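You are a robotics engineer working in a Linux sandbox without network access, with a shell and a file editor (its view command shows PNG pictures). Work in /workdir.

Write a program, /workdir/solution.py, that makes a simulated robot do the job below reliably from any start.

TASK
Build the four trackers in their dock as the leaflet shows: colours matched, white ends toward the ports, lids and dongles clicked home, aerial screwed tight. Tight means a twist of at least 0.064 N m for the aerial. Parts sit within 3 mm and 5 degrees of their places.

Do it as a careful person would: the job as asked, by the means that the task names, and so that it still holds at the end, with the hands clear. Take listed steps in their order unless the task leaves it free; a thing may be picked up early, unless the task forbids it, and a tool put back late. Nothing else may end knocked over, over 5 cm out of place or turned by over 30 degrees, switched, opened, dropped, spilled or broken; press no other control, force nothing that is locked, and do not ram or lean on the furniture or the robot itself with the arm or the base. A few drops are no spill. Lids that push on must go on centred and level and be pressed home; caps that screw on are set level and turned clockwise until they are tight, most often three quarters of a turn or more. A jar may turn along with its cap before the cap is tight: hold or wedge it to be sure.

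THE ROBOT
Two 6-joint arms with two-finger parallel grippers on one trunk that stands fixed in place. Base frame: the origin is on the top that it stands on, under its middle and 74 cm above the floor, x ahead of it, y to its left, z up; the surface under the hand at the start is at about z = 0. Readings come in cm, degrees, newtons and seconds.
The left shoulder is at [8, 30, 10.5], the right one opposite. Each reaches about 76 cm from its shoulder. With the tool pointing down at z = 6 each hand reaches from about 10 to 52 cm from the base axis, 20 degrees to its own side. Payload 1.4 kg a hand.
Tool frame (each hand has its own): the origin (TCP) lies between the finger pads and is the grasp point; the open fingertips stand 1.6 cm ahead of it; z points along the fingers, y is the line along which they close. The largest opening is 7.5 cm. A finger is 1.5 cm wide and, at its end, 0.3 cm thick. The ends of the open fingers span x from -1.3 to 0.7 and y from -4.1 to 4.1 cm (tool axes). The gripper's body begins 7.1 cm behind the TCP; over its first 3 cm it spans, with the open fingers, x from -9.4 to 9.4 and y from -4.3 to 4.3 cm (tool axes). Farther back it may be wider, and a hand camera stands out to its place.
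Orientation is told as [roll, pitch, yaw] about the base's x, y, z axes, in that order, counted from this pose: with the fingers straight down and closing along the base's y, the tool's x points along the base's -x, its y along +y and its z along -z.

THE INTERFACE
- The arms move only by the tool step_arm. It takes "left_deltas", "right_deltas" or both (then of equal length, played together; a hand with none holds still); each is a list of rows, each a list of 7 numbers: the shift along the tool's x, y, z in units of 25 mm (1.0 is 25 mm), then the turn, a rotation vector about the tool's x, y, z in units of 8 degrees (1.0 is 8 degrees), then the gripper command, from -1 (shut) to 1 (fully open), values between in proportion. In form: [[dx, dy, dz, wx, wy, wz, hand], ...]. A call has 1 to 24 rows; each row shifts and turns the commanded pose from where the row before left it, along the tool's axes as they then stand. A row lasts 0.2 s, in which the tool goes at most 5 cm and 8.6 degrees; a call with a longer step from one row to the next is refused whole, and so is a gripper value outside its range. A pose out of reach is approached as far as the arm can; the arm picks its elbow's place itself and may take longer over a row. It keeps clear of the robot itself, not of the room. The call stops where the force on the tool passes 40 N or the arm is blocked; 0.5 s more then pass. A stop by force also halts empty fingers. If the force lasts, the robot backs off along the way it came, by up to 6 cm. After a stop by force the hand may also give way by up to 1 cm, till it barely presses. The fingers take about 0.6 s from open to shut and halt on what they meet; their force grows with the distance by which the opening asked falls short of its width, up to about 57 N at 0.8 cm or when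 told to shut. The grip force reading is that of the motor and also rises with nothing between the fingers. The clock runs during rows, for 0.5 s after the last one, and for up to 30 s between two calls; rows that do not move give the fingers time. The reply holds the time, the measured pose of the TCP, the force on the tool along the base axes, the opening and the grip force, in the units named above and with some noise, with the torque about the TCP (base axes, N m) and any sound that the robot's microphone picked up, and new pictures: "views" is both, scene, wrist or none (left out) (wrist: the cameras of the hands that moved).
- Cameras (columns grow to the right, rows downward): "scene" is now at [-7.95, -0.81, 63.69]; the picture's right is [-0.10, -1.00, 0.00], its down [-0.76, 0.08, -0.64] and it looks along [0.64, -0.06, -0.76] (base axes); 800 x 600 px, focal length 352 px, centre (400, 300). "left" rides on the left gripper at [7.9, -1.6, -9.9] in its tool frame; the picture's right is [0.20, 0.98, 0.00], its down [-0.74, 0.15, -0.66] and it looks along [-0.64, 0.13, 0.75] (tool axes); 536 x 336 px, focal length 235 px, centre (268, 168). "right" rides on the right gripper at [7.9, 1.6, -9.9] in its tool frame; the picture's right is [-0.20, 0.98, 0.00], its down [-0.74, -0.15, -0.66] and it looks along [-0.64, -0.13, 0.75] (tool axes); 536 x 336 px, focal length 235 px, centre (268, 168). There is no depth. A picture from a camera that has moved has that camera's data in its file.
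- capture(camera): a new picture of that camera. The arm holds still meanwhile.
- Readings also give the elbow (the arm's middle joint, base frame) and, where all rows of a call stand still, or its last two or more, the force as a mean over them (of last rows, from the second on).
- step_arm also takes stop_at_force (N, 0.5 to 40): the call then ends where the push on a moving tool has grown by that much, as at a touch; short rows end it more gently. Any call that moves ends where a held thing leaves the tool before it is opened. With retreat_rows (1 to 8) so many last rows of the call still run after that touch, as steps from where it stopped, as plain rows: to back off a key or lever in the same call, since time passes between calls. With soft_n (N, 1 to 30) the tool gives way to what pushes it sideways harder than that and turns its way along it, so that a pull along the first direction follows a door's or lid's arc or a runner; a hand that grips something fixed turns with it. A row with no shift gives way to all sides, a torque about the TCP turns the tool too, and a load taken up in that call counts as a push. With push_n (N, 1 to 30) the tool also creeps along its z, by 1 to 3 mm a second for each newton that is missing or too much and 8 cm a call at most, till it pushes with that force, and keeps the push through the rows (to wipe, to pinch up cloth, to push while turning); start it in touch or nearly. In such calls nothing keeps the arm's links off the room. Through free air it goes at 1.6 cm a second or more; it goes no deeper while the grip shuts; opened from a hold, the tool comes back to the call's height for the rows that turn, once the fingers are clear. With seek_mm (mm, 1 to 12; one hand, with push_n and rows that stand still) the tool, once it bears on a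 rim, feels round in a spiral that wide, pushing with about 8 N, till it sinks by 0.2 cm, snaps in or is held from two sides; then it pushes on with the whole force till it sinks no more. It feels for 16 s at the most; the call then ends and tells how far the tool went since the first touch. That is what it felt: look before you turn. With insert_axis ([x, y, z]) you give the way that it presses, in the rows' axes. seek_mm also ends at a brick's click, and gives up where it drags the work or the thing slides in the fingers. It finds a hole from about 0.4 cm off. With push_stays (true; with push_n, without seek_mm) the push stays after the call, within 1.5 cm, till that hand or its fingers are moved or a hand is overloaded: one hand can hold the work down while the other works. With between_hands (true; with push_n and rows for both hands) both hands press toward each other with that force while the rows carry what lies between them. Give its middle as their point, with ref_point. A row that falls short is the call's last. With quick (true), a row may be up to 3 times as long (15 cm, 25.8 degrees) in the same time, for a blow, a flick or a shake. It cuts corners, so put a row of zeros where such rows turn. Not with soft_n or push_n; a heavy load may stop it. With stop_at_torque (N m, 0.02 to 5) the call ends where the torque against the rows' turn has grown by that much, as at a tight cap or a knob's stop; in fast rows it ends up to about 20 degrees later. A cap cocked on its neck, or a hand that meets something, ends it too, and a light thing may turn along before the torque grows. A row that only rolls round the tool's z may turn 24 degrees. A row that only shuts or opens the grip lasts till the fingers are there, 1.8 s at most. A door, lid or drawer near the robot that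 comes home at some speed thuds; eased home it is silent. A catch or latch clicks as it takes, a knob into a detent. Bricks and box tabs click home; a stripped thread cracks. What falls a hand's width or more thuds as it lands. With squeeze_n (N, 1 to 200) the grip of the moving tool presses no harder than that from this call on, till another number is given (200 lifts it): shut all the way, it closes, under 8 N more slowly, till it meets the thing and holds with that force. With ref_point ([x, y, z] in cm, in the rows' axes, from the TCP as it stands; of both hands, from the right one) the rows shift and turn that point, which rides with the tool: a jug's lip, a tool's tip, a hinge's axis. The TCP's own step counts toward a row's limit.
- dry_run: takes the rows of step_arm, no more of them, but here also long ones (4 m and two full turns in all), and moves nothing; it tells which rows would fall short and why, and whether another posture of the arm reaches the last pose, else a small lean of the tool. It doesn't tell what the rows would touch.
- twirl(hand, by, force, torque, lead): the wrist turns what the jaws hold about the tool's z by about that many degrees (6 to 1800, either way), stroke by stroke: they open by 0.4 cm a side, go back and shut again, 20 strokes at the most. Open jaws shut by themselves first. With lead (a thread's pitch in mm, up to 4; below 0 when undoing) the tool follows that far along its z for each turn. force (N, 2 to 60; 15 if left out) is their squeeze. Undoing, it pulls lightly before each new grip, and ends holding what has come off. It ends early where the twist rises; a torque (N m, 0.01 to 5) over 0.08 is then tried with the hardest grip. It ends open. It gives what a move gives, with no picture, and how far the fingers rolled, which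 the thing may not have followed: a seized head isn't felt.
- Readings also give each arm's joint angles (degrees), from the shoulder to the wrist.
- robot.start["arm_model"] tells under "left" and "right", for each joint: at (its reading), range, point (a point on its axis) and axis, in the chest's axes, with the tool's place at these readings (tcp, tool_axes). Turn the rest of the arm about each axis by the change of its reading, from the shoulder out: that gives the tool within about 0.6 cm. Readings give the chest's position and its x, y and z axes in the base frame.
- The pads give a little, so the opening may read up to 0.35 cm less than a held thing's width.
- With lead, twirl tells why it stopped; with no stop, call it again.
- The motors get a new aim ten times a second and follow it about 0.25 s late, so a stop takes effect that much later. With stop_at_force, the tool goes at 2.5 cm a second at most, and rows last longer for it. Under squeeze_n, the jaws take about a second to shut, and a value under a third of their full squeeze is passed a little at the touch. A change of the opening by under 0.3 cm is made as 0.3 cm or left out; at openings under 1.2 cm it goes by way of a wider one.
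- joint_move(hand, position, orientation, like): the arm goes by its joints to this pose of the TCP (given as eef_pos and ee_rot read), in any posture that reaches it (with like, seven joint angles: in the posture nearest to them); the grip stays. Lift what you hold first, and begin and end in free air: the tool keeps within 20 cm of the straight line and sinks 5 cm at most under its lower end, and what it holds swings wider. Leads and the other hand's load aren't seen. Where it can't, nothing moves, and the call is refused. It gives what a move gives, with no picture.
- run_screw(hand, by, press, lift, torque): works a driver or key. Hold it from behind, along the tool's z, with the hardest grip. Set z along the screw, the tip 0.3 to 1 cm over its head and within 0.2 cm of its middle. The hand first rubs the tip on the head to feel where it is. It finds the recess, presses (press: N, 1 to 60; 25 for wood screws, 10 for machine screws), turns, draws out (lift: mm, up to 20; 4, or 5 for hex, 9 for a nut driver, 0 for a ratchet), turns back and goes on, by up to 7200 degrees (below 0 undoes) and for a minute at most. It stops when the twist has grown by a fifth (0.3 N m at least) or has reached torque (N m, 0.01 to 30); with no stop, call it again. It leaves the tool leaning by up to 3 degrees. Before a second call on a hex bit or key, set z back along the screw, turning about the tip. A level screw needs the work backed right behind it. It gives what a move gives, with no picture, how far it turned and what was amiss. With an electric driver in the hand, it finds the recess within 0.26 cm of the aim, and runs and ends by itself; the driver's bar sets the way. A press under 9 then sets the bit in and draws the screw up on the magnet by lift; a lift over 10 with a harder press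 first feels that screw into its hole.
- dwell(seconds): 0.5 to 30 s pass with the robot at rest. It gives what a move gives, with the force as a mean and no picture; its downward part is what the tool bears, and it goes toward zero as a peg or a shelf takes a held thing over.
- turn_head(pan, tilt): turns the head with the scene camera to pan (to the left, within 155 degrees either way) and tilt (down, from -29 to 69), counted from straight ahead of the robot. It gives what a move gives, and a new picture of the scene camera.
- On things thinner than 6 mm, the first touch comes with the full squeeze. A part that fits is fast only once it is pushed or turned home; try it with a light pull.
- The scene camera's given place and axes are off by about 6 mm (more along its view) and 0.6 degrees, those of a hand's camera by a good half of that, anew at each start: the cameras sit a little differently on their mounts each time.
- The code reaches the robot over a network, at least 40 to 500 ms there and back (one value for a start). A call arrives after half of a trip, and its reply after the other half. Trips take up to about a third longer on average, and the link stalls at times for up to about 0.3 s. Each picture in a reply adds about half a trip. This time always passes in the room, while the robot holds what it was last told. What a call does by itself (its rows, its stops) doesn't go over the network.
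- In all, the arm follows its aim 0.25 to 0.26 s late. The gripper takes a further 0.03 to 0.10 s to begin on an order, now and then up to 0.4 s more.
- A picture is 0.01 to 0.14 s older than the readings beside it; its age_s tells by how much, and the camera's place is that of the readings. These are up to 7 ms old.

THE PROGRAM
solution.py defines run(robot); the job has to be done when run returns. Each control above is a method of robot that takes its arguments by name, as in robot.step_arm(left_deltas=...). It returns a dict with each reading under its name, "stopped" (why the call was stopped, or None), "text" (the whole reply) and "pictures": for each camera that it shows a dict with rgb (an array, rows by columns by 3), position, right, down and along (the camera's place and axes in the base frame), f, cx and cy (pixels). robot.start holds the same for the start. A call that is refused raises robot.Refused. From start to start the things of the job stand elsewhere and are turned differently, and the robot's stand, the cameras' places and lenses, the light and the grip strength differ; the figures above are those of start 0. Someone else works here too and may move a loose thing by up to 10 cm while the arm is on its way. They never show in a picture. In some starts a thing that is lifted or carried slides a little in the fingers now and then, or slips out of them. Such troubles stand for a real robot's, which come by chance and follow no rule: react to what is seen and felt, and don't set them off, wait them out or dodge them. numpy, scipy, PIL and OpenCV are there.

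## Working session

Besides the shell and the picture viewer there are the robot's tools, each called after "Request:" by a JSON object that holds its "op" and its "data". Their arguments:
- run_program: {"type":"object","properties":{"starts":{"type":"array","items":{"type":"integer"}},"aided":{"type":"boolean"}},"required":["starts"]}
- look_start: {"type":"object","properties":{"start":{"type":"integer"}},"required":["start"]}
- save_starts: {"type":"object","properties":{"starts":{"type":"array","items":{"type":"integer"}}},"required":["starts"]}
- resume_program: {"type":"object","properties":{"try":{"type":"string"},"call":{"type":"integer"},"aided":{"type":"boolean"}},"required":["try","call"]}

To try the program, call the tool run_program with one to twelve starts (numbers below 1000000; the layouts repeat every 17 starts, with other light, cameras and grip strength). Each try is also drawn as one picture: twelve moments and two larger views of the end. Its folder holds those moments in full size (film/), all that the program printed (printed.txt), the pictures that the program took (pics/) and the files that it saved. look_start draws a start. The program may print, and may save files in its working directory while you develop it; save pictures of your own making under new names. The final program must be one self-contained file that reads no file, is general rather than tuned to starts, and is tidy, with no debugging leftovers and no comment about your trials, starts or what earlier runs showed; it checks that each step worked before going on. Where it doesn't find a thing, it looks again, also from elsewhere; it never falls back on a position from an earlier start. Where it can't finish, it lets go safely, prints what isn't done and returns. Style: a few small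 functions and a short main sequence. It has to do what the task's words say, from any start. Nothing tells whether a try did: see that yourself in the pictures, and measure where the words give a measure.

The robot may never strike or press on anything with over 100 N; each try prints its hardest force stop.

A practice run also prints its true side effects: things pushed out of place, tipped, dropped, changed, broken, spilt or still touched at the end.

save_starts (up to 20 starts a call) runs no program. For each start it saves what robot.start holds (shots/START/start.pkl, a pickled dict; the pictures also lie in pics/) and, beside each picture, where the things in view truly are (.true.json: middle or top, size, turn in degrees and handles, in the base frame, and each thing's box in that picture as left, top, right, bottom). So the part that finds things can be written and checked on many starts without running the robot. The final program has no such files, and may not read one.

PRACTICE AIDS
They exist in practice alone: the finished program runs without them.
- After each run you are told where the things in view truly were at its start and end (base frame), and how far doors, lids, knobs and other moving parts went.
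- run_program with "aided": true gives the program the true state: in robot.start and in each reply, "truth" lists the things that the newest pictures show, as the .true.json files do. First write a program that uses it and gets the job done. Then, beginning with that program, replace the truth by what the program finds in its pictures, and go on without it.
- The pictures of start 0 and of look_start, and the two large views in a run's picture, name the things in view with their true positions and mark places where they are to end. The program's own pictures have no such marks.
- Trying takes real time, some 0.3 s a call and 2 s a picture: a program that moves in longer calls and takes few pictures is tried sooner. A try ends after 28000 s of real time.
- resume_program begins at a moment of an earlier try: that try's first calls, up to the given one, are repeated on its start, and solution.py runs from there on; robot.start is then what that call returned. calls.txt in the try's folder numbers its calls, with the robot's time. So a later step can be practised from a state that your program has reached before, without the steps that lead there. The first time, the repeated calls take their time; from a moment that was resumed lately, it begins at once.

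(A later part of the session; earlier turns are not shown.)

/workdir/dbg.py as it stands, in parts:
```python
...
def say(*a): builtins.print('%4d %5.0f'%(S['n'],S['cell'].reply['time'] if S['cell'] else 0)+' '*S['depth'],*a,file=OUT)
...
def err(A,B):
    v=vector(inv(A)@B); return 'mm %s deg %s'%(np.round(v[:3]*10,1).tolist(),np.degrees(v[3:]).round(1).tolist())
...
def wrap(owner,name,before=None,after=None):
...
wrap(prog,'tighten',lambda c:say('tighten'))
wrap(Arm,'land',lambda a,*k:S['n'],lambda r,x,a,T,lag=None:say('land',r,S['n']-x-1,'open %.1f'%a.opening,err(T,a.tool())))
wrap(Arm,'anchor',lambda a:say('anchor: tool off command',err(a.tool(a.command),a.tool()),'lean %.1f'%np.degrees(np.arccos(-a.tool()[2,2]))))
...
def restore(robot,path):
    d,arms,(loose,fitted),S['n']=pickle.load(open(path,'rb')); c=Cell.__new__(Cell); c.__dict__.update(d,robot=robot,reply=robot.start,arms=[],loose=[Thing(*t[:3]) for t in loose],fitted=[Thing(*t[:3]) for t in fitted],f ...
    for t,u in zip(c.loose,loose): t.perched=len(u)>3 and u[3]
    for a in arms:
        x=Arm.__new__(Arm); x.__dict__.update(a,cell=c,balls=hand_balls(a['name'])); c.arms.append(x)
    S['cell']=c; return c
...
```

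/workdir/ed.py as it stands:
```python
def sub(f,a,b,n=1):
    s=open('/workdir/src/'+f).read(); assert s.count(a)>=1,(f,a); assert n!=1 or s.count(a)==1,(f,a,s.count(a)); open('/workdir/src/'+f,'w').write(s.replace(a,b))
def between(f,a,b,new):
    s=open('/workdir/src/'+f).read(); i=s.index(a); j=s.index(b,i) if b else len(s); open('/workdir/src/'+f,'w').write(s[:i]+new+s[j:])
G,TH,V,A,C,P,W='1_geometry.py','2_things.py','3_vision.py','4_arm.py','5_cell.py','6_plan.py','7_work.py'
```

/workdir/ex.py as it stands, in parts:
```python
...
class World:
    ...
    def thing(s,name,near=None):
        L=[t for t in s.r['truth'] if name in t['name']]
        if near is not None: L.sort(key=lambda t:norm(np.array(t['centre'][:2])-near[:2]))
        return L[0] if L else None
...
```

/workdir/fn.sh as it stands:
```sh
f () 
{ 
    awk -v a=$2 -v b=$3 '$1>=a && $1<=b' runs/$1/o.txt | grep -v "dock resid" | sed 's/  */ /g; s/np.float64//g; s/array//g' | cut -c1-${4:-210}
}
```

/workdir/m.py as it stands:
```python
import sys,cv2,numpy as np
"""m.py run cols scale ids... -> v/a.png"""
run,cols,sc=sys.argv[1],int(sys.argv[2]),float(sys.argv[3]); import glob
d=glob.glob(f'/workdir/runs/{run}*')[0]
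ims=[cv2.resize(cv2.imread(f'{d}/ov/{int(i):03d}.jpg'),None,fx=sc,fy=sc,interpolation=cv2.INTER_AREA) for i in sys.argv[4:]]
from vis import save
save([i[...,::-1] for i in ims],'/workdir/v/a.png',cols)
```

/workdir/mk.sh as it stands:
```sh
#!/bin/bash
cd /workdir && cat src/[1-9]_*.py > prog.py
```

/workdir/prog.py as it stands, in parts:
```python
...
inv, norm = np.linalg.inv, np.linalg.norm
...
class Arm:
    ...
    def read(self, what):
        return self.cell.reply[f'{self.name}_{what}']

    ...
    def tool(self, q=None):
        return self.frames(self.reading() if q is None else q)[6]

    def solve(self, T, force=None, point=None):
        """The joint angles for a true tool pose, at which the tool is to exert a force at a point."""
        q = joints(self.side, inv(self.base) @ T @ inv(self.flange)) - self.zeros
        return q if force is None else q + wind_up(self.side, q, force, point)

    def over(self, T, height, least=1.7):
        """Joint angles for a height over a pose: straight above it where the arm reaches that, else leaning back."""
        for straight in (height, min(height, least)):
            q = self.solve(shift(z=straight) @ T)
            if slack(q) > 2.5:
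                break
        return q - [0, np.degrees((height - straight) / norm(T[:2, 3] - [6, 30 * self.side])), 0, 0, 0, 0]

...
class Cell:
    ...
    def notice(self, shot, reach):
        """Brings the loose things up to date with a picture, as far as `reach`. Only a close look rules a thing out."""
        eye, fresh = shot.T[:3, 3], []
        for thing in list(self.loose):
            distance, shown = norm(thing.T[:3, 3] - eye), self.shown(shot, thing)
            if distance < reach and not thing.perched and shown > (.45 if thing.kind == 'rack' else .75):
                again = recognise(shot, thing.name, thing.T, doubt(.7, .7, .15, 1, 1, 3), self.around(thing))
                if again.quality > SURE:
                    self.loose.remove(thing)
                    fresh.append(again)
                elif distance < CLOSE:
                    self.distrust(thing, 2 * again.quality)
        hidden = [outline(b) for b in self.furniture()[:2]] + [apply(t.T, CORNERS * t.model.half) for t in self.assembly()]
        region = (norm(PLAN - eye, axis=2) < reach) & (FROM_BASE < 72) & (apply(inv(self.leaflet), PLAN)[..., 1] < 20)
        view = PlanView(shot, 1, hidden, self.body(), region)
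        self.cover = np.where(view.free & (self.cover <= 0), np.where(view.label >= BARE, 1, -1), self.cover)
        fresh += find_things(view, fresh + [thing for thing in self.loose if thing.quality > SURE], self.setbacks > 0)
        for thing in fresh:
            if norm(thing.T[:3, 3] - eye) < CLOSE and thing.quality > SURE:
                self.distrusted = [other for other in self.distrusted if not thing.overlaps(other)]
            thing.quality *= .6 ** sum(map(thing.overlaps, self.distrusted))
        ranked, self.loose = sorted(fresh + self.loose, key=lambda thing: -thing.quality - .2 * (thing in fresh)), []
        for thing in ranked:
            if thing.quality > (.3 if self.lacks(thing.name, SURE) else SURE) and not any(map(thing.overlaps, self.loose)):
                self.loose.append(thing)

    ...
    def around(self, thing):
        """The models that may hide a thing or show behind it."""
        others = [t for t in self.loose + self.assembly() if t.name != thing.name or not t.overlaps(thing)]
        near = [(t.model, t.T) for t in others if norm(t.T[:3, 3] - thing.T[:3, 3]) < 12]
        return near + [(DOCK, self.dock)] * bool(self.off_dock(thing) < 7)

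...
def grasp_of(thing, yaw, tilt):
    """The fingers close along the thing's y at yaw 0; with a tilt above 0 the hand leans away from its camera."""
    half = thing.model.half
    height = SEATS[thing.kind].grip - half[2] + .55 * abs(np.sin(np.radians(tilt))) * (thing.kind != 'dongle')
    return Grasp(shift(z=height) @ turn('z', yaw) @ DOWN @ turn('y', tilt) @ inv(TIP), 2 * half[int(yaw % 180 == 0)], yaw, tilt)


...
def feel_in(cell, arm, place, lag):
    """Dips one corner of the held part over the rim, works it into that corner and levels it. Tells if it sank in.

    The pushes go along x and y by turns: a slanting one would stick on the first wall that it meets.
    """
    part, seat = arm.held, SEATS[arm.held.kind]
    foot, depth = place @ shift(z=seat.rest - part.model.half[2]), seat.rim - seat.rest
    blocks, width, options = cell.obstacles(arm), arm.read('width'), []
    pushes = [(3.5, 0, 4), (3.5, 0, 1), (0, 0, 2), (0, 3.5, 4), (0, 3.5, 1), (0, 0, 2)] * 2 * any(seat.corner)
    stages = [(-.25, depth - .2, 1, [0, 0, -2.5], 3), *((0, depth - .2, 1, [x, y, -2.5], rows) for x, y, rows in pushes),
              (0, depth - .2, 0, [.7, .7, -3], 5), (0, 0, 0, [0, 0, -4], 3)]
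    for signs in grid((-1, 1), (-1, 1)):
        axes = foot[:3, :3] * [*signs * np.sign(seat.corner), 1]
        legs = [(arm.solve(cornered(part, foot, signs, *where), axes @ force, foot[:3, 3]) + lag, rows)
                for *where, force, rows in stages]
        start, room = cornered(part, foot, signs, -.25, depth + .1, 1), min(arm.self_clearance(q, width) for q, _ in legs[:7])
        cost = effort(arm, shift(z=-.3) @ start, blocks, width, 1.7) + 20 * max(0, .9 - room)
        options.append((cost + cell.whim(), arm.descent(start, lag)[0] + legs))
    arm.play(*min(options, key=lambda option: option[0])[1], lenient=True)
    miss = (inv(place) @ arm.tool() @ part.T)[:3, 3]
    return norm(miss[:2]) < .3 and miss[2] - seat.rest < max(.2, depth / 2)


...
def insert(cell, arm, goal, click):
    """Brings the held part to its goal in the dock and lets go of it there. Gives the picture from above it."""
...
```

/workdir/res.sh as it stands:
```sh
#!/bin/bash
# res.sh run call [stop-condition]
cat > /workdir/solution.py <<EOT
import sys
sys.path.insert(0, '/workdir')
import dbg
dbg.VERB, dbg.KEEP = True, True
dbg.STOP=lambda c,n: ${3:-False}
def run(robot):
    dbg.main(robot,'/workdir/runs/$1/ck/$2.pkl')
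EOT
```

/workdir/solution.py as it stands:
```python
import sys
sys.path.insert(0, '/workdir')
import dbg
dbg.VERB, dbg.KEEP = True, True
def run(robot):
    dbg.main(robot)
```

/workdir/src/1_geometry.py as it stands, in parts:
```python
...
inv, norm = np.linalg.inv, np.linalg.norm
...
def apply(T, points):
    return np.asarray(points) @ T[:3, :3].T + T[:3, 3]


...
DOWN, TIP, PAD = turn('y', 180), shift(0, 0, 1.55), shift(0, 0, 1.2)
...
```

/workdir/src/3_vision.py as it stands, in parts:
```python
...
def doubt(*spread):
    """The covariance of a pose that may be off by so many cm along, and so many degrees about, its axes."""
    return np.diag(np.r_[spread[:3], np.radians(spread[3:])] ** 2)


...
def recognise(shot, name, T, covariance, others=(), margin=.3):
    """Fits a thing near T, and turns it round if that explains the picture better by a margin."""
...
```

```bash
cd /workdir; python3 - <<'EOF'
import glob,re
for d in sorted(glob.glob('runs/0[45][0-9]*/o.txt')):
    L=open(d).read().split('\n'); cur=None; last=None
    for l in L:
        if '=== install' in l: cur='aerial' in l
        if cur and 'feel_in' in l: last=l; print(d.split('/')[1],re.sub(' +',' ',l)[:90])
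        if cur and 'INSPECT' in l: print('      ',re.sub(' +',' ',l)[:150])
EOF
python3 m.py 057_start242 3 .5 5 6 7
```

```text
040_start207  51 207 feel_in False mm [-1.4, 0.9, 7.6] deg [0.1, -0.1, -0.1]
040_start207  56 220 feel_in False mm [-0.5, 0.1, 7.4] deg [0.0, -0.4, -0.3]
040_start207  61 233 feel_in False mm [-1.2, 1.5, 7.5] deg [0.2, 0.0, -0.0]
040_start207  66 246 feel_in False mm [-0.4, 0.8, 7.5] deg [0.1, -0.3, -0.0]
040_start207  71 259 feel_in False mm [-1.4, 0.2, 7.2] deg [0.1, -0.3, -0.1]
040_start207  76 272 feel_in False mm [-1.6, 1.7, 7.0] deg [0.3, -0.4, -0.1]
040_start207  99 343 feel_in True mm [-0.4, -0.7, 3.2] deg [-0.1, 0.4, -0.0]
        102 347 INSPECT ('aerial', None) ok TRUE off [-0.4, 0.0, 4.5] yaw 73 tilt 0
040_start209  45 180 feel_in False mm [1.1, -0.8, 8.2] deg [-0.2, -0.0, 0.2]
040_start209  50 193 feel_in True mm [0.6, 0.3, 2.7] deg [-0.0, 0.0, -0.0]
        53 198 INSPECT ('aerial', None) ok no truth
040_start215  67 230 feel_in True mm [-0.9, -0.9, 2.3] deg [-0.2, 0.2, 0.1]
        70 233 INSPECT ('aerial', None) ok TRUE off [0.2, -0.8, 4.5] yaw -1 tilt 0
040_start219  39 147 feel_in True mm [0.8, 0.4, 3.8] deg [0.1, -0.1, 0.1]
        42 150 INSPECT ('aerial', None) ok no truth
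044_start224  53 186 feel_in True mm [-1.0, 0.8, 5.4] deg [0.1, 0.1, 0.1]
        56 190 INSPECT ('aerial', None) ok TRUE off [0.2, -0.7, 4.5] yaw 94 tilt 0
044_start226  43 163 feel_in True mm [0.9, 0.1, 2.4] deg [-0.1, 0.1, 0.0]
        46 166 INSPECT ('aerial', None) ok no truth
044_start234  40 142 feel_in False mm [1.3, -1.3, 7.2] deg [-0.1, -0.0, -0.0]
044_start234  46 155 feel_in True mm [-0.2, -0.1, 4.0] deg [-0.1, -0.1, 0.1]
        49 158 INSPECT ('aerial', None) ok TRUE off [0.0, 0.0, 4.5] yaw 0 tilt 0
044_start236  49 186 feel_in True mm [1.3, 1.3, 1.6] deg [0.5, -0.1, 0.0]
        52 190 INSPECT ('aerial', None) ok TRUE off [-0.2, -0.0, 4.5] yaw -8 tilt 0
045_start221  74 258 feel_in True mm [0.7, -1.0, 2.8] deg [-0.2, 0.2, -0.0]
        77 262 INSPECT ('aerial', None) ok agreed 0.90 mm [0.7, -0.9, 1.0] deg [0.3, 0.2, 0.0] no truth im17
045_start222  42 157 feel_in True mm [-0.6, -0.2, 2.4] deg [0.1, 0.3, 0.1]
        45 160 INSPECT ('aerial', None) ok agreed 0.91 mm [-0.9, -0.8, 1.0] deg [0.1, -0.1, -0.0] TRUE off [-0.6, -0.4, 4.5] yaw 16 tilt 0 im7
046_start223  53 177 feel_in True mm [0.3, 0.5, 3.0] deg [0.0, 0.1, 0.0]
        56 181 INSPECT ('aerial', None) ok agreed 0.81 mm [0.8, 1.0, 0.8] deg [-0.5, 0.0, 0.0] TRUE off [-0.3, 0.0, 4.5] yaw -8 tilt 0 im9
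046_start224  44 140 feel_in False mm [0.8, -0.5, 9.5] deg [0.0, -0.8, 0.0]
046_start224  50 153 feel_in True mm [-1.0, -0.6, 3.9] deg [-0.3, 0.3, 0.2]
        53 157 INSPECT ('aerial', None) ok agreed 0.78 mm [0.7, -0.1, 2.1] deg [0.0, -0.7, 0.1] TRUE off [0.2, -0.7, 4.5] yaw 72 tilt 0 im10
046_start225  72 237 feel_in True mm [0.1, -0.1, 4.1] deg [-0.1, 0.0, -0.1]
        75 240 INSPECT ('aerial', None) ok agreed 0.89 mm [1.1, -0.2, 1.0] deg [-0.1, 0.1, -0.2] TRUE off [-0.9, 0.2, 4.5] yaw -129 tilt 0 im15
046_start234  37 131 feel_in True mm [0.6, 0.3, 2.4] deg [0.1, -0.1, 0.0]
        40 135 INSPECT ('aerial', None) ok agreed 0.79 mm [0.9, 0.7, 1.1] deg [-0.2, 0.4, -0.0] TRUE off [0.0, 0.0, 4.5] yaw 1 tilt 0 im6
052_start221  48 166 feel_in True mm [-1.2, -1.2, 1.5] deg [0.0, 0.2, -0.0]
        51 169 INSPECT ('aerial', None) ok agreed 0.79 mm [-0.7, -0.5, 1.0] deg [0.1, 0.1, 0.1] no truth im8
052_start222  39 144 feel_in True mm [-0.7, -0.6, 2.0] deg [0.1, 0.3, 0.0]
        42 147 INSPECT ('aerial', None) ok agreed 0.92 mm [-0.9, -0.9, 1.0] deg [0.1, -0.2, -0.0] no truth im6
052_start226  41 152 feel_in False mm [-0.6, -1.4, 6.6] deg [-0.1, 0.2, -0.1]
052_start226  47 166 feel_in True mm [-0.7, -0.5, 3.9] deg [0.1, 0.2, -0.0]
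        50 169 INSPECT ('aerial', None) ok agreed 0.92 mm [0.8, -0.9, 1.4] deg [0.4, 0.1, -0.0] TRUE off [-0.1, 0.1, 4.5] yaw -5 tilt 0 im12
052_start227  39 147 feel_in False mm [2.1, -0.5, 6.8] deg [0.2, 0.0, 0.3]
052_start227  45 160 feel_in True mm [0.0, 0.2, 3.8] deg [-0.1, -0.0, 0.2]
        48 164 INSPECT ('aerial', None) ok agreed 0.88 mm [1.0, 0.7, 1.0] deg [-0.2, 0.5, -0.0] no truth im10
052_start228  41 160 feel_in True mm [-0.8, -0.7, 3.5] deg [-0.4, 0.1, -0.1]
        44 164 INSPECT ('aerial', None) ok agreed 0.83 mm [0.7, 0.7, 1.9] deg [0.0, 0.1, 0.1] no truth im8
052_start229  39 152 feel_in False mm [-0.3, -1.9, 7.3] deg [-0.1, 0.0, 0.1]
052_start229  45 166 feel_in True mm [0.1, -0.1, 3.4] deg [-0.2, -0.1, 0.3]
        48 170 INSPECT ('aerial', None) ok agreed 0.83 mm [1.3, -0.3, 1.0] deg [0.2, 0.4, -0.1] no truth im11
055_start230  38 144 feel_in True mm [0.7, 0.2, 3.3] deg [-0.0, 0.1, 0.1]
        41 148 INSPECT ('aerial', None) ok agreed 0.91 mm [1.2, -0.4, 1.1] deg [0.1, 0.4, -0.1] no truth im6
055_start231  47 182 feel_in True mm [1.5, 0.4, 1.4] deg [0.1, -0.3, 0.0]
        50 186 INSPECT ('aerial', None) ok agreed 0.82 mm [1.0, 0.7, 1.1] deg [-0.2, 0.3, 0.1] TRUE off [0.2, 0.0, 4.5] yaw -1 tilt 0 im10
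055_start232  57 203 feel_in True mm [-0.3, -0.6, 2.4] deg [0.1, 0.1, 0.0]
        60 206 INSPECT ('aerial', None) ok agreed 0.90 mm [-1.1, -0.1, 1.5] deg [0.1, -0.4, 0.0] TRUE off [0.1, 0.2, 4.5] yaw -1 tilt 0 im12
055_start233  47 175 feel_in True mm [-0.2, 0.5, 2.9] deg [0.4, -0.0, 0.3]
        50 178 INSPECT ('aerial', None) ok agreed 0.89 mm [-0.6, 0.8, 1.0] deg [-0.1, 0.1, -0.0] no truth im13
055_start234  64 237 feel_in True mm [0.9, 0.6, 2.4] deg [-0.1, -0.1, 0.2]
        67 241 INSPECT ('aerial', None) ok agreed 0.87 mm [0.9, 0.7, 1.1] deg [-0.2, 0.3, -0.1] TRUE off [0.8, -0.0, 4.5] yaw 0 tilt 0 im20
055_start235  42 171 feel_in True mm [0.7, 0.6, 2.4] deg [0.7, -0.1, 0.3]
        45 175 INSPECT ('aerial', None) ok agreed 0.86 mm [1.0, 0.6, 0.7] deg [-0.1, 0.1, 0.0] no truth im8
055_start236  121 421 feel_in True mm [-0.5, 1.0, 4.2] deg [0.3, -0.1, 0.3]
        124 425 INSPECT ('aerial', None) ok agreed 0.89 mm [1.3, 0.9, 0.9] deg [0.1, -0.0, 0.0] TRUE off [0.3, 0.6, 4.5] yaw -163 tilt 0 im30
055_start237  44 169 feel_in True mm [0.4, -0.4, 3.0] deg [0.0, -0.1, 0.3]
        47 173 INSPECT ('aerial', None) ok agreed 0.87 mm [1.0, -0.2, 1.5] deg [0.1, 0.4, -0.1] TRUE off [0.0, -0.0, 4.5] yaw 9 tilt 0 im10
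057_start238  41 158 feel_in True mm [-1.0, -0.7, 2.2] deg [-0.2, -0.1, 0.0]
        44 162 INSPECT ('aerial', None) ok agreed 0.86 mm [-0.8, -0.8, 0.8] deg [0.1, -0.2, 0.0] no truth im8
057_start239  38 145 feel_in False mm [-1.0, 1.4, 7.5] deg [-0.0, 0.3, 0.2]
057_start239  44 158 feel_in True mm [-0.4, -0.1, 4.0] deg [-0.1, -0.0, -0.2]
        47 161 INSPECT ('aerial', None) ok agreed 0.88 mm [-0.9, -0.7, 0.9] deg [0.2, -0.3, -0.0] no truth im10
057_start240  51 173 feel_in True mm [-0.1, -0.7, 3.1] deg [0.2, -0.0, -0.2]
        54 176 INSPECT ('aerial', None) ok agreed 0.78 mm [0.4, -1.1, 1.3] deg [0.6, 0.1, 0.0] TRUE off [-0.3, 0.0, 4.5] yaw -10 tilt 0 im8
057_start241  92 346 feel_in True mm [0.5, 0.1, 4.0] deg [0.1, 0.0, 0.2]
        95 350 INSPECT ('aerial', None) ok agreed 0.83 mm [1.0, 0.7, 1.1] deg [-0.2, 0.4, -0.0] TRUE off [0.2, -0.7, 4.5] yaw 153 tilt 0 im28
057_start242  38 142 feel_in True mm [-1.6, 2.3, 3.7] deg [0.8, 0.3, 0.1]
        41 146 INSPECT ('aerial', None) ASTRAY agreed 0.17 mm [-0.6, 0.1, 0.2] deg [0.1, 0.8, 0.0] no truth im6
057_start242  79 265 feel_in True mm [-0.5, -0.1, 2.4] deg [-0.1, 0.2, 0.3]
        82 269 INSPECT ('aerial', None) ok agreed 0.90 mm [-1.0, 0.2, 1.2] deg [-0.0, -0.4, -0.1] TRUE off [-0.9, 0.2, 4.5] yaw 173 tilt 0 im17
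057_start245  65 270 feel_in False mm [-0.5, -1.7, 7.6] deg [-0.3, 0.3, -0.1]
057_start245  71 285 feel_in True mm [-1.8, -0.2, 4.5] deg [0.3, 0.4, 0.2]
        74 290 INSPECT ('aerial', None) ok agreed 0.82 mm [0.9, -0.0, 1.4] deg [0.1, -0.3, 0.1] no truth im24
```

View /workdir/v/a.png

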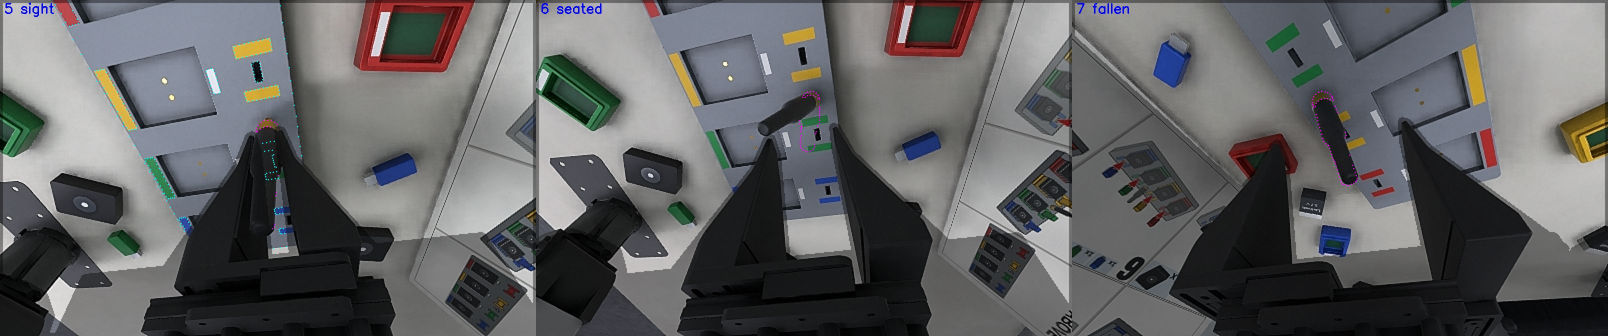

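```bash
cd /workdir; . ./fn.sh; f 057_start241 25 92 250; python3 m.py 057_start241 3 .5 1 2 3 4 5 6
```

```text
 29 110 survey 17 dock mm [3.1, 1.9, 0.0] deg [0.0, 0.0, 0.6] bat:0.92 bat:0.83 rshe:0.83 bat:0.82 gshe:0.82 bat:0.79 lid:0.97 lid:0.96 lid:0.93 lid:0.89 gdon:0.80 rac:0.80 yshe:0.75 ydon:0.74 bdon:0.70 bshe:0.59 aer:0.51
 29 110 explore; lacks [('aerial', None), ('dongle', 'red')]
 30 120 notice im1 gone [] new [(('dongle', 'red'), ([ 57., -44.]), (0.62))]
 30 120 explored 18 lid:0.98 aer:0.93 lid:0.92 bdon:0.90 rac:0.78 lid:0.97 gdon:0.77 bat:0.92 ydon:0.71 lid:0.89 bat:0.83 rshe:0.83 bat:0.82 rdon:0.62 gshe:0.82 bat:0.79 yshe:0.75 bshe:0.59
 30 120 === install ('aerial', None) 0.0 real 71s
 30 120 plan 3.7s right ('aerial', None) [ 67.6 -35.8 5. ] q0.93 yaw 0 tilt -38 -38 cost 15.8 [0. 4.4] 
 31 129 notice im2 gone [(('aerial', None), ([ 68., -36.]))] new []
 37 148 survey 18 dock mm [3.1, 1.9, 0.0] deg [0.0, 0.0, 0.6] bat:0.92 bat:0.83 rshe:0.82 gshe:0.82 bat:0.81 bat:0.79 lid:0.97 lid:0.96 lid:0.92 lid:0.88 gdon:0.81 yshe:0.76 rac:0.75 bdon:0.74 ydon:0.62 rdon:0.62 bshe:0.59 aer:0.33
 37 148 explore; lacks [('aerial', None)]
 38 158 notice im3 gone [(('aerial', None), ([ 67., -36.]))] new []
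 38 158 explored 17 lid:0.97 bdon:0.79 lid:0.97 lid:0.96 bat:0.92 rac:0.68 lid:0.88 ydon:0.67 bat:0.83 rshe:0.82 gshe:0.82 bat:0.81 gdon:0.60 bat:0.79 yshe:0.76 bshe:0.59 rdon:0.37
 38 158 explore; lacks [('aerial', None), ('dongle', 'red')]
 39 161 notice im4 gone [] new []
 39 161 explored 17 lid:0.97 lid:0.97 lid:0.96 bat:0.92 rdon:0.69 lid:0.88 bat:0.83 rshe:0.82 gshe:0.82 bat:0.81 bdon:0.79 bat:0.79 yshe:0.76 rac:0.68 ydon:0.67 gdon:0.60 bshe:0.59
 39 161 explore; lacks [('aerial', None)]
 40 164 notice im5 gone [] new []
 40 164 explored 17 lid:0.97 lid:0.97 lid:0.96 bat:0.92 lid:0.88 bat:0.83 rshe:0.82 gshe:0.82 bat:0.81 bdon:0.79 bat:0.79 yshe:0.76 rdon:0.69 rac:0.68 ydon:0.67 gdon:0.60 bshe:0.59
 40 164 explore; lacks [('aerial', None)]
 42 172 notice im6 gone [] new []
 42 172 explored 17 rshe:0.90 lid:0.97 lid:0.97 lid:0.96 bat:0.92 lid:0.88 bat:0.83 gshe:0.82 bat:0.81 bdon:0.79 bat:0.79 yshe:0.76 rdon:0.69 rac:0.68 ydon:0.67 gdon:0.60 bshe:0.59
 42 172 explore; lacks [('aerial', None)]
 45 182 notice im7 gone [] new []
 45 182 explored 17 lid:0.97 lid:0.97 lid:0.96 bat:0.92 rshe:0.90 lid:0.88 bat:0.83 gshe:0.82 bat:0.81 bdon:0.79 bat:0.79 yshe:0.76 rdon:0.69 rac:0.68 ydon:0.67 gdon:0.60 bshe:0.59
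 45 182 explore; lacks [('aerial', None)]
 46 185 notice im8 gone [] new []
 46 185 explored 17 lid:0.97 lid:0.97 lid:0.96 bat:0.92 rshe:0.90 lid:0.88 bat:0.83 gshe:0.82 bat:0.81 bdon:0.79 bat:0.79 yshe:0.76 rdon:0.69 rac:0.68 ydon:0.67 gdon:0.60 bshe:0.59
 46 185 explore; lacks [('aerial', None)]
 48 192 notice im9 gone [] new []
 48 192 explored 17 lid:0.98 bdon:0.96 rdon:0.81 lid:0.97 lid:0.96 bat:0.92 rshe:0.90 lid:0.88 rac:0.64 bat:0.83 gshe:0.82 bat:0.81 bat:0.79 yshe:0.76 ydon:0.67 gdon:0.60 bshe:0.59
 48 192 explore; lacks [('aerial', None)]
 49 197 notice im10 gone [] new []
 49 197 explored 17 lid:0.98 lid:0.97 lid:0.96 bdon:0.96 bat:0.92 rshe:0.90 lid:0.88 bat:0.83 gshe:0.82 bat:0.81 rdon:0.81 bat:0.79 yshe:0.76 ydon:0.67 rac:0.64 gdon:0.60 bshe:0.59
 49 197 explore; lacks [('aerial', None)]
 52 208 notice im11 gone [] new []
 52 208 explored 17 lid:0.98 lid:0.97 lid:0.96 bdon:0.96 bat:0.92 rshe:0.90 lid:0.88 bat:0.83 gshe:0.82 bat:0.81 rdon:0.81 bat:0.79 yshe:0.76 ydon:0.67 rac:0.64 gdon:0.60 bshe:0.59
 52 208 explore; lacks [('aerial', None)]
 55 220 notice im12 gone [] new []
 55 220 explored 17 lid:0.98 lid:0.97 lid:0.96 bdon:0.96 bat:0.92 rshe:0.90 lid:0.88 bat:0.83 gshe:0.82 bat:0.81 rdon:0.81 bat:0.79 yshe:0.76 ydon:0.67 rac:0.64 gdon:0.60 bshe:0.59
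 55 220 explore; lacks [('aerial', None)]
 56 224 notice im13 gone [] new []
 56 224 explored 17 lid:0.98 lid:0.97 lid:0.96 bdon:0.96 bat:0.92 rshe:0.90 lid:0.88 bat:0.83 gshe:0.82 bat:0.81 rdon:0.81 bat:0.79 yshe:0.76 ydon:0.67 rac:0.64 gdon:0.60 bshe:0.59
 56 224 explore; lacks [('aerial', None)]
 59 235 notice im14 gone [] new []
 59 235 explored 17 gshe:0.96 bat:0.96 bat:0.94 lid:0.98 lid:0.97 lid:0.96 bdon:0.96 bat:0.92 rshe:0.90 lid:0.88 bat:0.83 rdon:0.81 yshe:0.76 ydon:0.67 rac:0.64 gdon:0.60 bshe:0.59
 59 235 !! approach it is not to be found
 59 235 !! install it is not to be found
 59 235 PRINT Trying again: it is not to be found.
 59 235 recover
 67 261 dock not seen im15
 67 261 dock not seen im16
 67 261 dock not seen im17
 67 261 FALLEN 4.7s ('aerial', None) merit 0.28 table [ 67.13 -35.99 5.7 ] up [0. 0. 1.] from [-0. -0.] true-est [-4.3, -6.1, -8.0] yaw 70/-79 tilt 0 im18 im19 im20
 73 282 survey 18 dock mm [3.1, 1.9, 0.0] deg [0.0, 0.0, 0.6] bat:0.92 bat:0.83 gshe:0.83 rshe:0.82 bat:0.81 bat:0.79 lid:0.98 lid:0.96 lid:0.93 lid:0.89 gdon:0.84 bdon:0.83 rdon:0.81 yshe:0.75 aer:0.70 rac:0.69 ydon:0.61 bshe:0.59
 73 282 === install ('aerial', None) 0.0 real 163s
 73 282 plan 4.9s right ('aerial', None) [ 67.1 -36. 5.7] q0.70 yaw 90 tilt -38 -38 cost 18.3 ASIDE SLANT mm [3.1, 0.4, -2.5] deg [1.1, 0.0, 1.3] [ 29.5 -21. ] up [0. 0. 1.]->[0. 0. 1.]
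 74 302 notice im21 gone [] new []
 75 304 straddle q0.72 mm [-0.0, -1.0, 0.7] deg [-0.1, -0.3, -0.0] im22
 76 307 land True 0 open 6.0 mm [0.5, 0.6, -1.6] deg [0.1, 0.4, 0.0]
 76 307 straddle moved mm [-0.0, -1.0, 0.7] deg [-0.1, -0.3, -0.0] true-est [-3.3, -5.9, -8.7] yaw 70/-79 tilt 0 landed mm [0.5, 0.6, -1.6] deg [0.1, 0.4, 0.0]
 78 311 took w 1.33 of 1.57 44.2
 78 311 set down [ 29.5 -21. 4.25]
 83 321 plan 0.5s right ('aerial', None) [ 29.5 -21. 4.2] q1.00 yaw 405 tilt 0 0 cost 0.2 [0. 4.4] 
 84 325 notice im23 gone [] new []
 85 327 straddle q0.72 mm [-0.2, 0.2, -0.2] deg [0.1, -0.1, -0.0] im24
 86 330 land True 0 open 5.9 mm [0.9, -0.2, -0.0] deg [0.0, 0.0, -0.1]
 86 330 straddle moved mm [-0.2, 0.2, -0.2] deg [0.1, -0.1, -0.0] no truth landed mm [0.9, -0.2, -0.0] deg [0.0, 0.0, -0.1]
 88 334 took w 1.47 of 1.52 46.0
 89 336 sight 0.84 mm [-0.3, -0.0, -0.2] deg [-0.0, -0.1, 0.0] true-est in dock [-0.3, -0.1, 0.9] tilt 0/0 im25 
 90 339 sight 0.82 mm [-0.0, 0.0, -0.0] deg [0.0, -0.0, 0.0] true-est in dock [-0.0, -0.2, 0.1] tilt 1/0 im26 
 91 341 sight 0.82 mm [-0.0, 0.0, -0.0] deg [-0.0, -0.1, -0.0] true-est in dock [0.1, -0.1, 0.5] tilt 1/0 im27 
 92 346 feel_in True mm [0.5, 0.1, 4.0] deg [0.1, 0.0, 0.2]
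```

View /workdir/v/a.png

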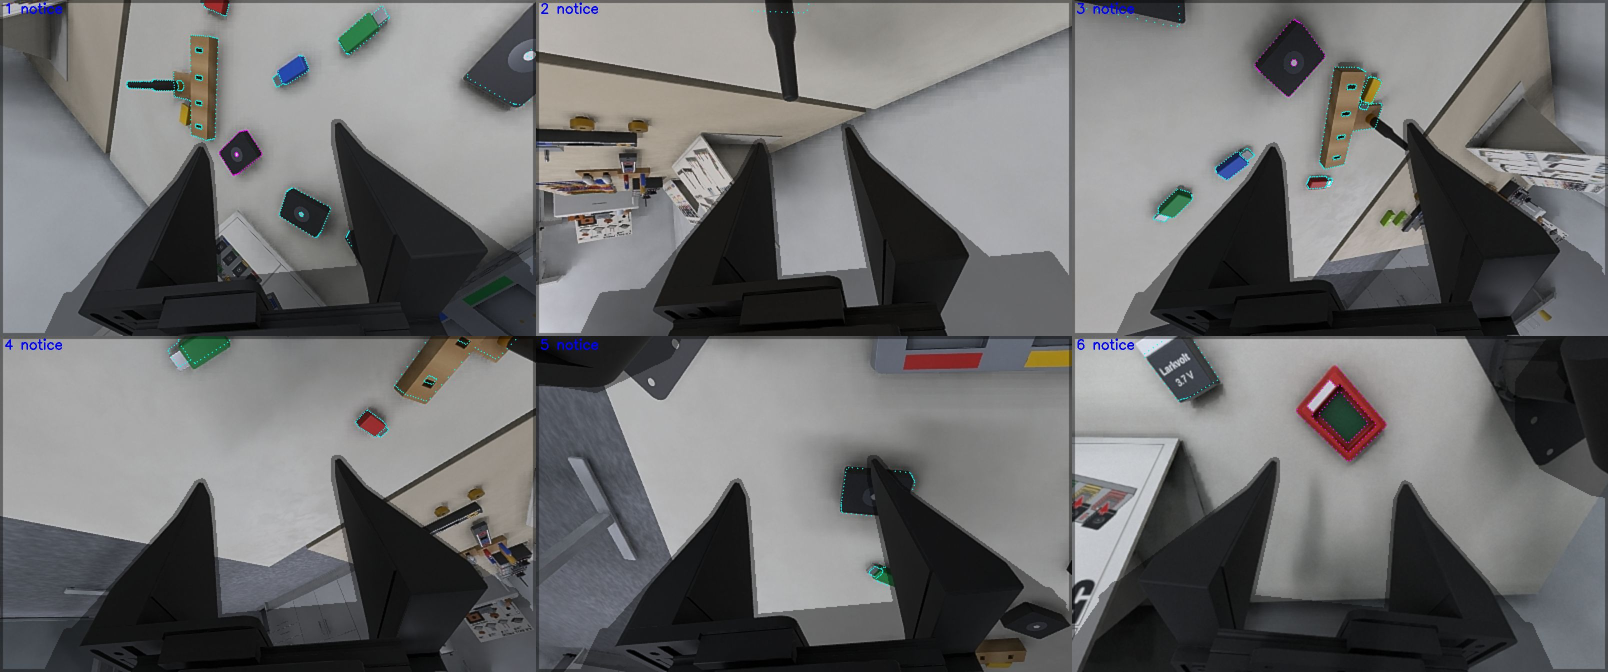

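```bash
cd /workdir; export OMP_NUM_THREADS=1; ls runs/057_start241/pics | sed -n 1,50p | tr '\n' ' '; cat > t27.py <<'EOF'
import sys,os,json; os.chdir('/workdir/v'); sys.path.insert(0,'/workdir')
import dbg; from dbg import *
class R: start=None
c=restore(R,'/workdir/runs/057_start241/ck/30.pkl')
th=[t for t in c.loose if t.kind=='aerial'][0]; arm=c.arms[1]
g=grasp_of(th,0,-38); q=arm.over(th.T@g.T,7.5); T=arm.tool(q)@arm.mount
print(q,arm.solve(th.T@g.T))
p=apply(inv(T),apply(th.T,[[0,0,z] for z in (-4.25,-2,0,2,4.1)])); print(p, p[:,:2]/p[:,2:]*235+[268,168])
EOF
python3 t27.py
```

```text
000_left.json 000_left.png 000_right.json 000_right.png 000_scene.json 000_scene.png 004_scene.json 004_scene.png 005_scene.json 005_scene.png 006_scene.json 006_scene.png 007_scene.json 007_scene.png 008_scene.json 008_scene.png 009_left.json 009_left.png 011_left.json 011_left.png 013_left.json 013_left.png 014_left.json 014_left.png 016_left.json 016_left.png 017_left.json 017_left.png 024_right.json 024_right.png 027_right.json 027_right.png 028_right.json 028_right.png 030_right.json 030_right.png 031_right.json 031_right.png 033_right.json 033_right.png 036_scene.json 036_scene.png 037_scene.json 037_scene.png 038_scene.json 038_scene.png 039_scene.json 039_scene.png 040_scene.json 040_scene.png [-6.59 58.34 28.77 52.66 86.56 -4.81] [-6.56 62.14 35.89 47.2  86.58 -4.79]
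[[ -1.32 -11.09  14.24]
 [ -1.03  -8.87  14.  ]
 [ -0.78  -6.9   13.79]
 [ -0.52  -4.92  13.58]
 [ -0.25  -2.85  13.35]] [[246.22 -14.98]
 [250.68  19.14]
 [254.78  50.47]
 [259.01  82.77]
 [263.6  117.8 ]]
```

```bash
cd /workdir; . ./fn.sh; f 057_start242 460 490 230; echo; f 057_start240 430 460 200; echo;  f 057_start241 355 372 200
```

```text
 460 1292 > step_arm None ['heard: snap'] {'right': [-0.6, 0.1, 14.9]}
 461 1294 click True 2 mm [-0.3, -2.3, 0.8] deg [-0.6, 0.5, 0.1]
 464 1297 INSPECT ('dongle', 'green') ok agreed 1.00 mm [0.1, -0.6, -0.2] deg [-0.1, -0.1, -0.1] TRUE off [-0.8, 0.7, -0.0] yaw 0 tilt 0 im125
 464 1297 === install ('dongle', 'yellow') -3.5 real 695s
 464 1297 plan 0.4s right ('dongle', 'yellow') [ 28.5 -53.7 0.5] q0.76 yaw 270 tilt -78 0 cost 5.9 [-3.5 4.4] 
 465 1301 notice im126 gone [] new []
 466 1304 straddle q0.76 mm [0.2, 1.0, 11.2] deg [-0.1, -179.8, 0.1] im127
 466 1304 !! straddle it is not under the hand
 466 1304 !! take it is not under the hand
 466 1304 !! install it is not under the hand
 466 1304 PRINT Trying again: it is not under the hand.
 466 1304 recover
 474 1327 dock not seen im128
 474 1327 dock not seen im129
 474 1327 dock not seen im130
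 474 1327 FALLEN 5.9s ('dongle', 'yellow') merit 0.60 table [ 28.44 -53.69 0.59] up [0. 1. 0.] from [0. 0.] true-est [1.6, -0.1, 0.1] yaw 95/94 tilt 90 im131 im132 im133
 480 1350 survey 3 dock mm [-0.5, -0.9, 0.0] deg [0.0, 0.0, 0.4] ydon:0.88 rdon:0.80 rac:0.63
 480 1350 === install ('dongle', 'yellow') -3.5 real 724s
 480 1350 plan 0.3s right ('dongle', 'yellow') [ 28.4 -53.6 0.6] q0.88 yaw 270 tilt -78 -8 cost 7.0 [-3.5 4.4] 
 481 1358 notice im134 gone [] new []
 482 1361 straddle q0.86 mm [-0.2, 0.6, 0.2] deg [-0.0, -0.3, -0.0] im135
 484 1364 land True 1 open 4.2 mm [0.1, -0.2, 0.1] deg [0.2, 0.2, -0.1]
 484 1364 straddle moved mm [-0.2, 0.6, 0.2] deg [-0.0, -0.3, -0.0] true-est [3.1, 1.0, -0.8] yaw 95/95 tilt 90 landed mm [0.1, -0.2, 0.1] deg [0.2, 0.2, -0.1]
 486 1367 took w 1.70 of 1.78 45.0
 487 1369 > step_arm stopped in row 4 (right hand): the held thing left the tool; the commanded pose is now the measured one ['stopped in row 4 (right hand): the held thing left the tool; the commanded pose is now the measured one
 487 1369 anchor: tool off command mm [481.2, 2.3, -160.7] deg [8.0, 21.2, 75.8] lean 6.6
 488 1370 !! stand_up it has slipped from the fingers
 488 1370 !! install it has slipped from the fingers
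 488 1370 PRINT Trying again: it has slipped from the fingers.
 488 1370 recover

 430 1240 straddle q0.82 mm [-0.2, 0.5, -0.2] deg [0.0, -0.1, -0.0] im134
 436 1248 land False 5 open 4.2 mm [-1.4, 0.6, -5.2] deg [-0.3, -0.0, -0.1]
 437 1250 straddle q0.75 mm [-0.2, 0.4, 0.3] deg [0.0, -0.1, -0.0] im135
 443 1257 land False 5 open 4.2 mm [-2.2, -0.3, -4.8] deg [-0.2, 0.1, -0.0]
 444 1259 straddle q0.73 mm [-0.2, 0.6, -0.5] deg [0.1, 0.0, -0.0] im136
 450 1266 land True 5 open 4.2 mm [-0.5, 2.0, -2.7] deg [-0.5, 0.1, -0.1]
 450 1266 straddle moved mm [-0.2, 0.6, -0.5] deg [0.1, 0.0, -0.0] true-est [-1.3, 5.9, -1.3] yaw -50/-50 tilt 90 landed mm [-0.5, 2.0, -2.7] deg [-0.5, 0.1, -0.1]
 451 1268 !! take the fingers did not close on it
 451 1268 !! install the fingers did not close on it
 451 1268 PRINT Trying again: the fingers did not close on it.
 451 1268 recover
 458 1287 dock not seen im137
 458 1287 FALLEN 6.2s ('dongle', 'red') merit 0.79 table [36.33 -7.41 0.59] up [ 0. -1. 0.] from [0. 0.] true-est [-1.3, 5.1, 0.1] yaw -48/131 tilt 90 im138 im139 im140

 355 1158 straddle q0.60 mm [0.7, -0.7, 1.0] deg [-0.1, 0.1, 0.0] im113
 361 1166 land True 5 open 4.2 mm [0.8, 1.0, -2.8] deg [-0.6, 1.3, -0.3]
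 361 1166 straddle moved mm [0.7, -0.7, 1.0] deg [-0.1, 0.1, 0.0] true-est [-9.8, 1.5, -1.1] yaw -124/-123 tilt 90 landed mm [0.8, 1.0, -2.8] deg [-0.6, 1.3, -0.3]
 363 1169 took w 1.71 of 1.78 44.2
 367 1180 land True 1 open 0.0 mm [1.7, 2.1, 0.3] deg [0.3, 0.1, 0.3]
```

```bash
cd /workdir; . ./fn.sh; f 057_start240 424 430 230; f 057_start240 458 480 230; python3 m.py 057_start240 3 .5 133 134 136 138 139 140; grep -n "^4[3-5][0-9]" runs/057_start240/calls.txt | cut -c1-200 | sed -n 1,22p
```

```text
 424 1229 > step_arm None ['heard: snap'] {'left': [-0.2, 0.5, 14.4]}
 425 1231 click True 1 mm [0.7, -0.6, -1.1] deg [-1.4, -0.5, -0.1]
 428 1234 INSPECT ('dongle', 'blue') ok agreed 0.97 mm [-0.2, -0.7, -0.5] deg [-0.4, 0.2, 0.2] TRUE off [-0.2, 1.5, -0.0] yaw 1 tilt 0 im132
 428 1234 === install ('dongle', 'red') -10.5 real 692s
 428 1234 plan 0.2s left ('dongle', 'red') [36.1 -7.4 0.7] q0.87 yaw 90 tilt 78 -8 cost 8.0 [-10.5 4.4] 
 429 1238 notice im133 gone [] new []
 430 1240 straddle q0.82 mm [-0.2, 0.5, -0.2] deg [0.0, -0.1, -0.0] im134
 458 1287 dock not seen im137
 458 1287 FALLEN 6.2s ('dongle', 'red') merit 0.79 table [36.33 -7.41 0.59] up [ 0. -1. 0.] from [0. 0.] true-est [-1.3, 5.1, 0.1] yaw -48/131 tilt 90 im138 im139 im140
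 464 1310 survey 2 dock mm [5.5, 4.2, 0.0] deg [0.0, 0.0, -0.0] rdon:0.93 rac:0.79
 464 1310 === install ('dongle', 'red') -10.5 real 730s
 464 1310 plan 0.2s left ('dongle', 'red') [35.9 -7.4 0.6] q0.93 yaw 270 tilt 78 -8 cost 9.2 [-10.5 4.4] 
 465 1322 notice im141 gone [] new []
 466 1325 straddle q0.69 mm [-0.1, -0.5, -0.5] deg [-0.0, -0.1, 0.0] im142
 471 1331 land True 4 open 4.2 mm [-0.1, 1.4, 0.6] deg [-0.7, 0.0, -0.0]
 471 1331 straddle moved mm [-0.1, -0.5, -0.5] deg [-0.0, -0.1, 0.0] true-est [-0.8, 6.2, -0.2] yaw -48/131 tilt 90 landed mm [-0.1, 1.4, 0.6] deg [-0.7, 0.0, -0.0]
 473 1334 took w 1.70 of 1.78 38.6
 480 1344 land True 5 open 0.0 mm [-1.1, 1.8, 1.9] deg [-0.1, 0.1, -0.3]
430:430 1240.4 s step_arm
431:431 1242.8 s step_arm
432:432 1243.8 s step_arm
433:433 1244.7 s step_arm
434:434 1245.5 s step_arm
435:435 1246.5 s step_arm
436:436 1247.5 s step_arm
437:437 1249.9 s step_arm
438:438 1252.4 s step_arm
439:439 1253.3 s step_arm
440:440 1254.2 s step_arm
441:441 1255.0 s step_arm
442:442 1255.9 s step_arm
443:443 1256.8 s step_arm
444:444 1258.9 s step_arm
445:445 1261.3 s step_arm
446:446 1262.2 s step_arm
447:447 1263.1 s step_arm
448:448 1264.0 s step_arm
449:449 1264.9 s step_arm
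450:450 1265.8 s step_arm
451:451 1267.5 s step_arm
```

View /workdir/v/a.png

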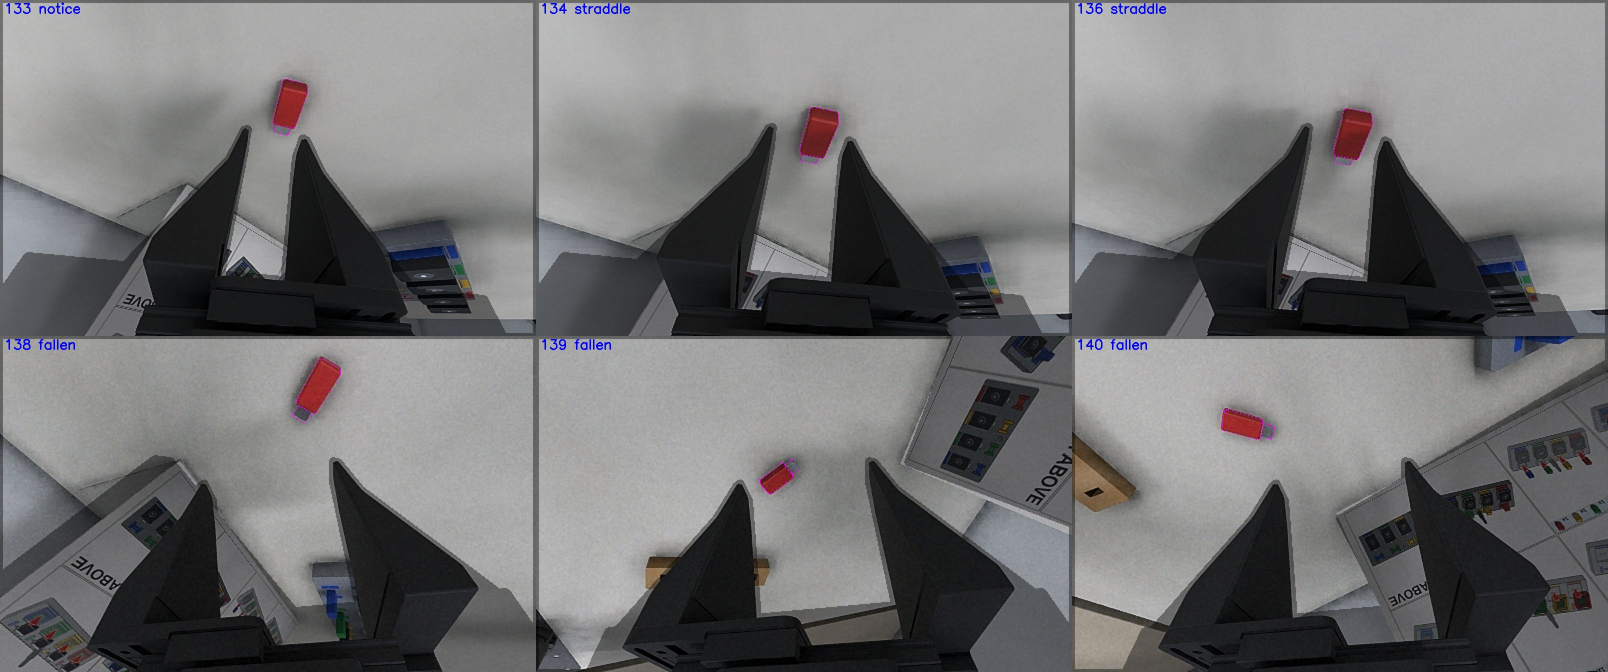

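```bash
cd /workdir; cat > e.py <<'EOF'
from ed import *
sub(W,'return norm(miss[:2]) < .3 and','return norm(miss[:2]) < (.3 if any(seat.corner) else .22) and')
sub(C,'''                again = recognise(shot, thing.name, thing.T, doubt(.7, .7, .15, 1, 1, 3), self.around(thing))
''','''                height = .15 if eye[2] - thing.T[2, 3] > .5 * distance else .7  # seen from the side, the arm's sag shows
                again = recognise(shot, thing.name, thing.T, doubt(.7, .7, height, 1, 1, 3), self.around(thing))
''')
EOF
python3 e.py && ./mk.sh
python3 - <<'EOF'
s=open('/workdir/dbg.py').read()
s=s.replace('''wrap(Arm,'land',lambda a,*k:S['n'],lambda r,x,a,T,lag=None:say('land',r,S['n']-x-1,'open %.1f'%a.opening,err(T,a.tool())))''',
'''def b_land(a,T,*k): S['land']=T,[]; return S['n']
def a_play(r,x,a,*k,**o):
    if S.get('land'): S['land'][1].append('%.1f/%.1f/%.0fN'%(10*(a.tool()@TIP-S['land'][0]@TIP)[2,3],10*(a.tool(a.command)@TIP-S['land'][0]@TIP)[2,3],a.read('force')[2]))
def a_land(r,x,a,T,lag=None): say('land',r,S['n']-x-1,'open %.1f'%a.opening,err(T,a.tool()),'z/cmd',*S.pop('land')[1])
wrap(Arm,'play',None,a_play); wrap(Arm,'land',b_land,a_land)''')
open('/workdir/dbg.py','w').write(s)
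EOF
./res.sh 057_start240 428 "S_n()>470"; sed -i 's/S_n()/dbg.S["n"]/' solution.py; cat solution.py
```

```text
import sys
sys.path.insert(0, '/workdir')
import dbg
dbg.VERB, dbg.KEEP = True, True
dbg.STOP=lambda c,n: dbg.S["n"]>470
def run(robot):
    dbg.main(robot,'/workdir/runs/057_start240/ck/428.pkl')
```

Request:
{"op": "resume_program", "data": {"try": "057_start240", "call": 428, "aided": true}}

```text
start 240: the program ran to its end; ended at 1306 s after 35 calls; force stops 0; side effects: none; picture: runs/058_start240/film.png
truly, at the start (base frame, cm): charging dock middle [37.2, 30.4, 1.8], turned -93.0 degrees; red tracker shell middle [19.9, 33.7, 1.0], turned 80.0 degrees; battery middle [26.4, 44.8, 0.8], turned -172.0 degrees; yellow tracker shell middle [21.8, 68.1, 1.0], turned 107.0 degrees; battery middle [31.5, 53.3, 0.8], turned 86.0 degrees; green tracker shell middle [38.2, 52.1, 1.0], turned 4.0 degrees; battery middle [22.8, 57.6, 0.8], turned 124.0 degrees; blue tracker shell middle [19.4, 44.7, 1.0], turned 156.0 degrees; battery middle [56.0, 43.9, 0.8], turned -121.0 degrees; tracker lid middle [48.8, -21.8, 0.7], turned 78.0 degrees; red dongle middle [36.1, -6.8, 0.6], turned -50.0 degrees; tracker lid middle [31.8, 0.6, 0.7], turned -76.0 degrees; yellow dongle middle [6.2, 7.0, 0.6], turned 37.0 degrees; tracker lid middle [31.8, 9.3, 0.7], turned -152.0 degrees; green dongle middle [13.3, -3.3, 0.6], turned 101.0 degrees; tracker lid middle [40.0, 2.8, 0.7], turned 91.0 degrees
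truly, at the end (base frame, cm): charging dock middle [37.2, 30.5, 1.8], turned -93.0 degrees; red tracker shell middle [35.5, 41.1, 3.0], turned -92.0 degrees; yellow tracker shell middle [35.2, 34.0, 3.0], turned -93.0 degrees; green tracker shell middle [34.9, 27.1, 3.0], turned -92.0 degrees; blue tracker shell middle [34.6, 20.1, 3.0], turned -93.0 degrees; tracker lid middle [35.5, 41.1, 4.3], turned -92.0 degrees; red dongle middle [42.1, 40.8, 3.8], turned -92.0 degrees; tracker lid middle [34.6, 20.1, 4.3], turned -93.0 degrees; yellow dongle middle [41.8, 33.8, 3.8], turned 88.0 degrees; tracker lid middle [34.9, 27.1, 4.3], turned 88.0 degrees; green dongle middle [41.5, 26.8, 3.8], turned 88.0 degrees; tracker lid middle [35.2, 34.0, 4.3], turned 88.0 degrees; blue dongle middle [41.1, 19.8, 3.8], turned -92.0 degrees; aerial middle [41.6, 30.3, 6.9], turned 169.0 degrees
calls 463 fitted 17 real 624s
```

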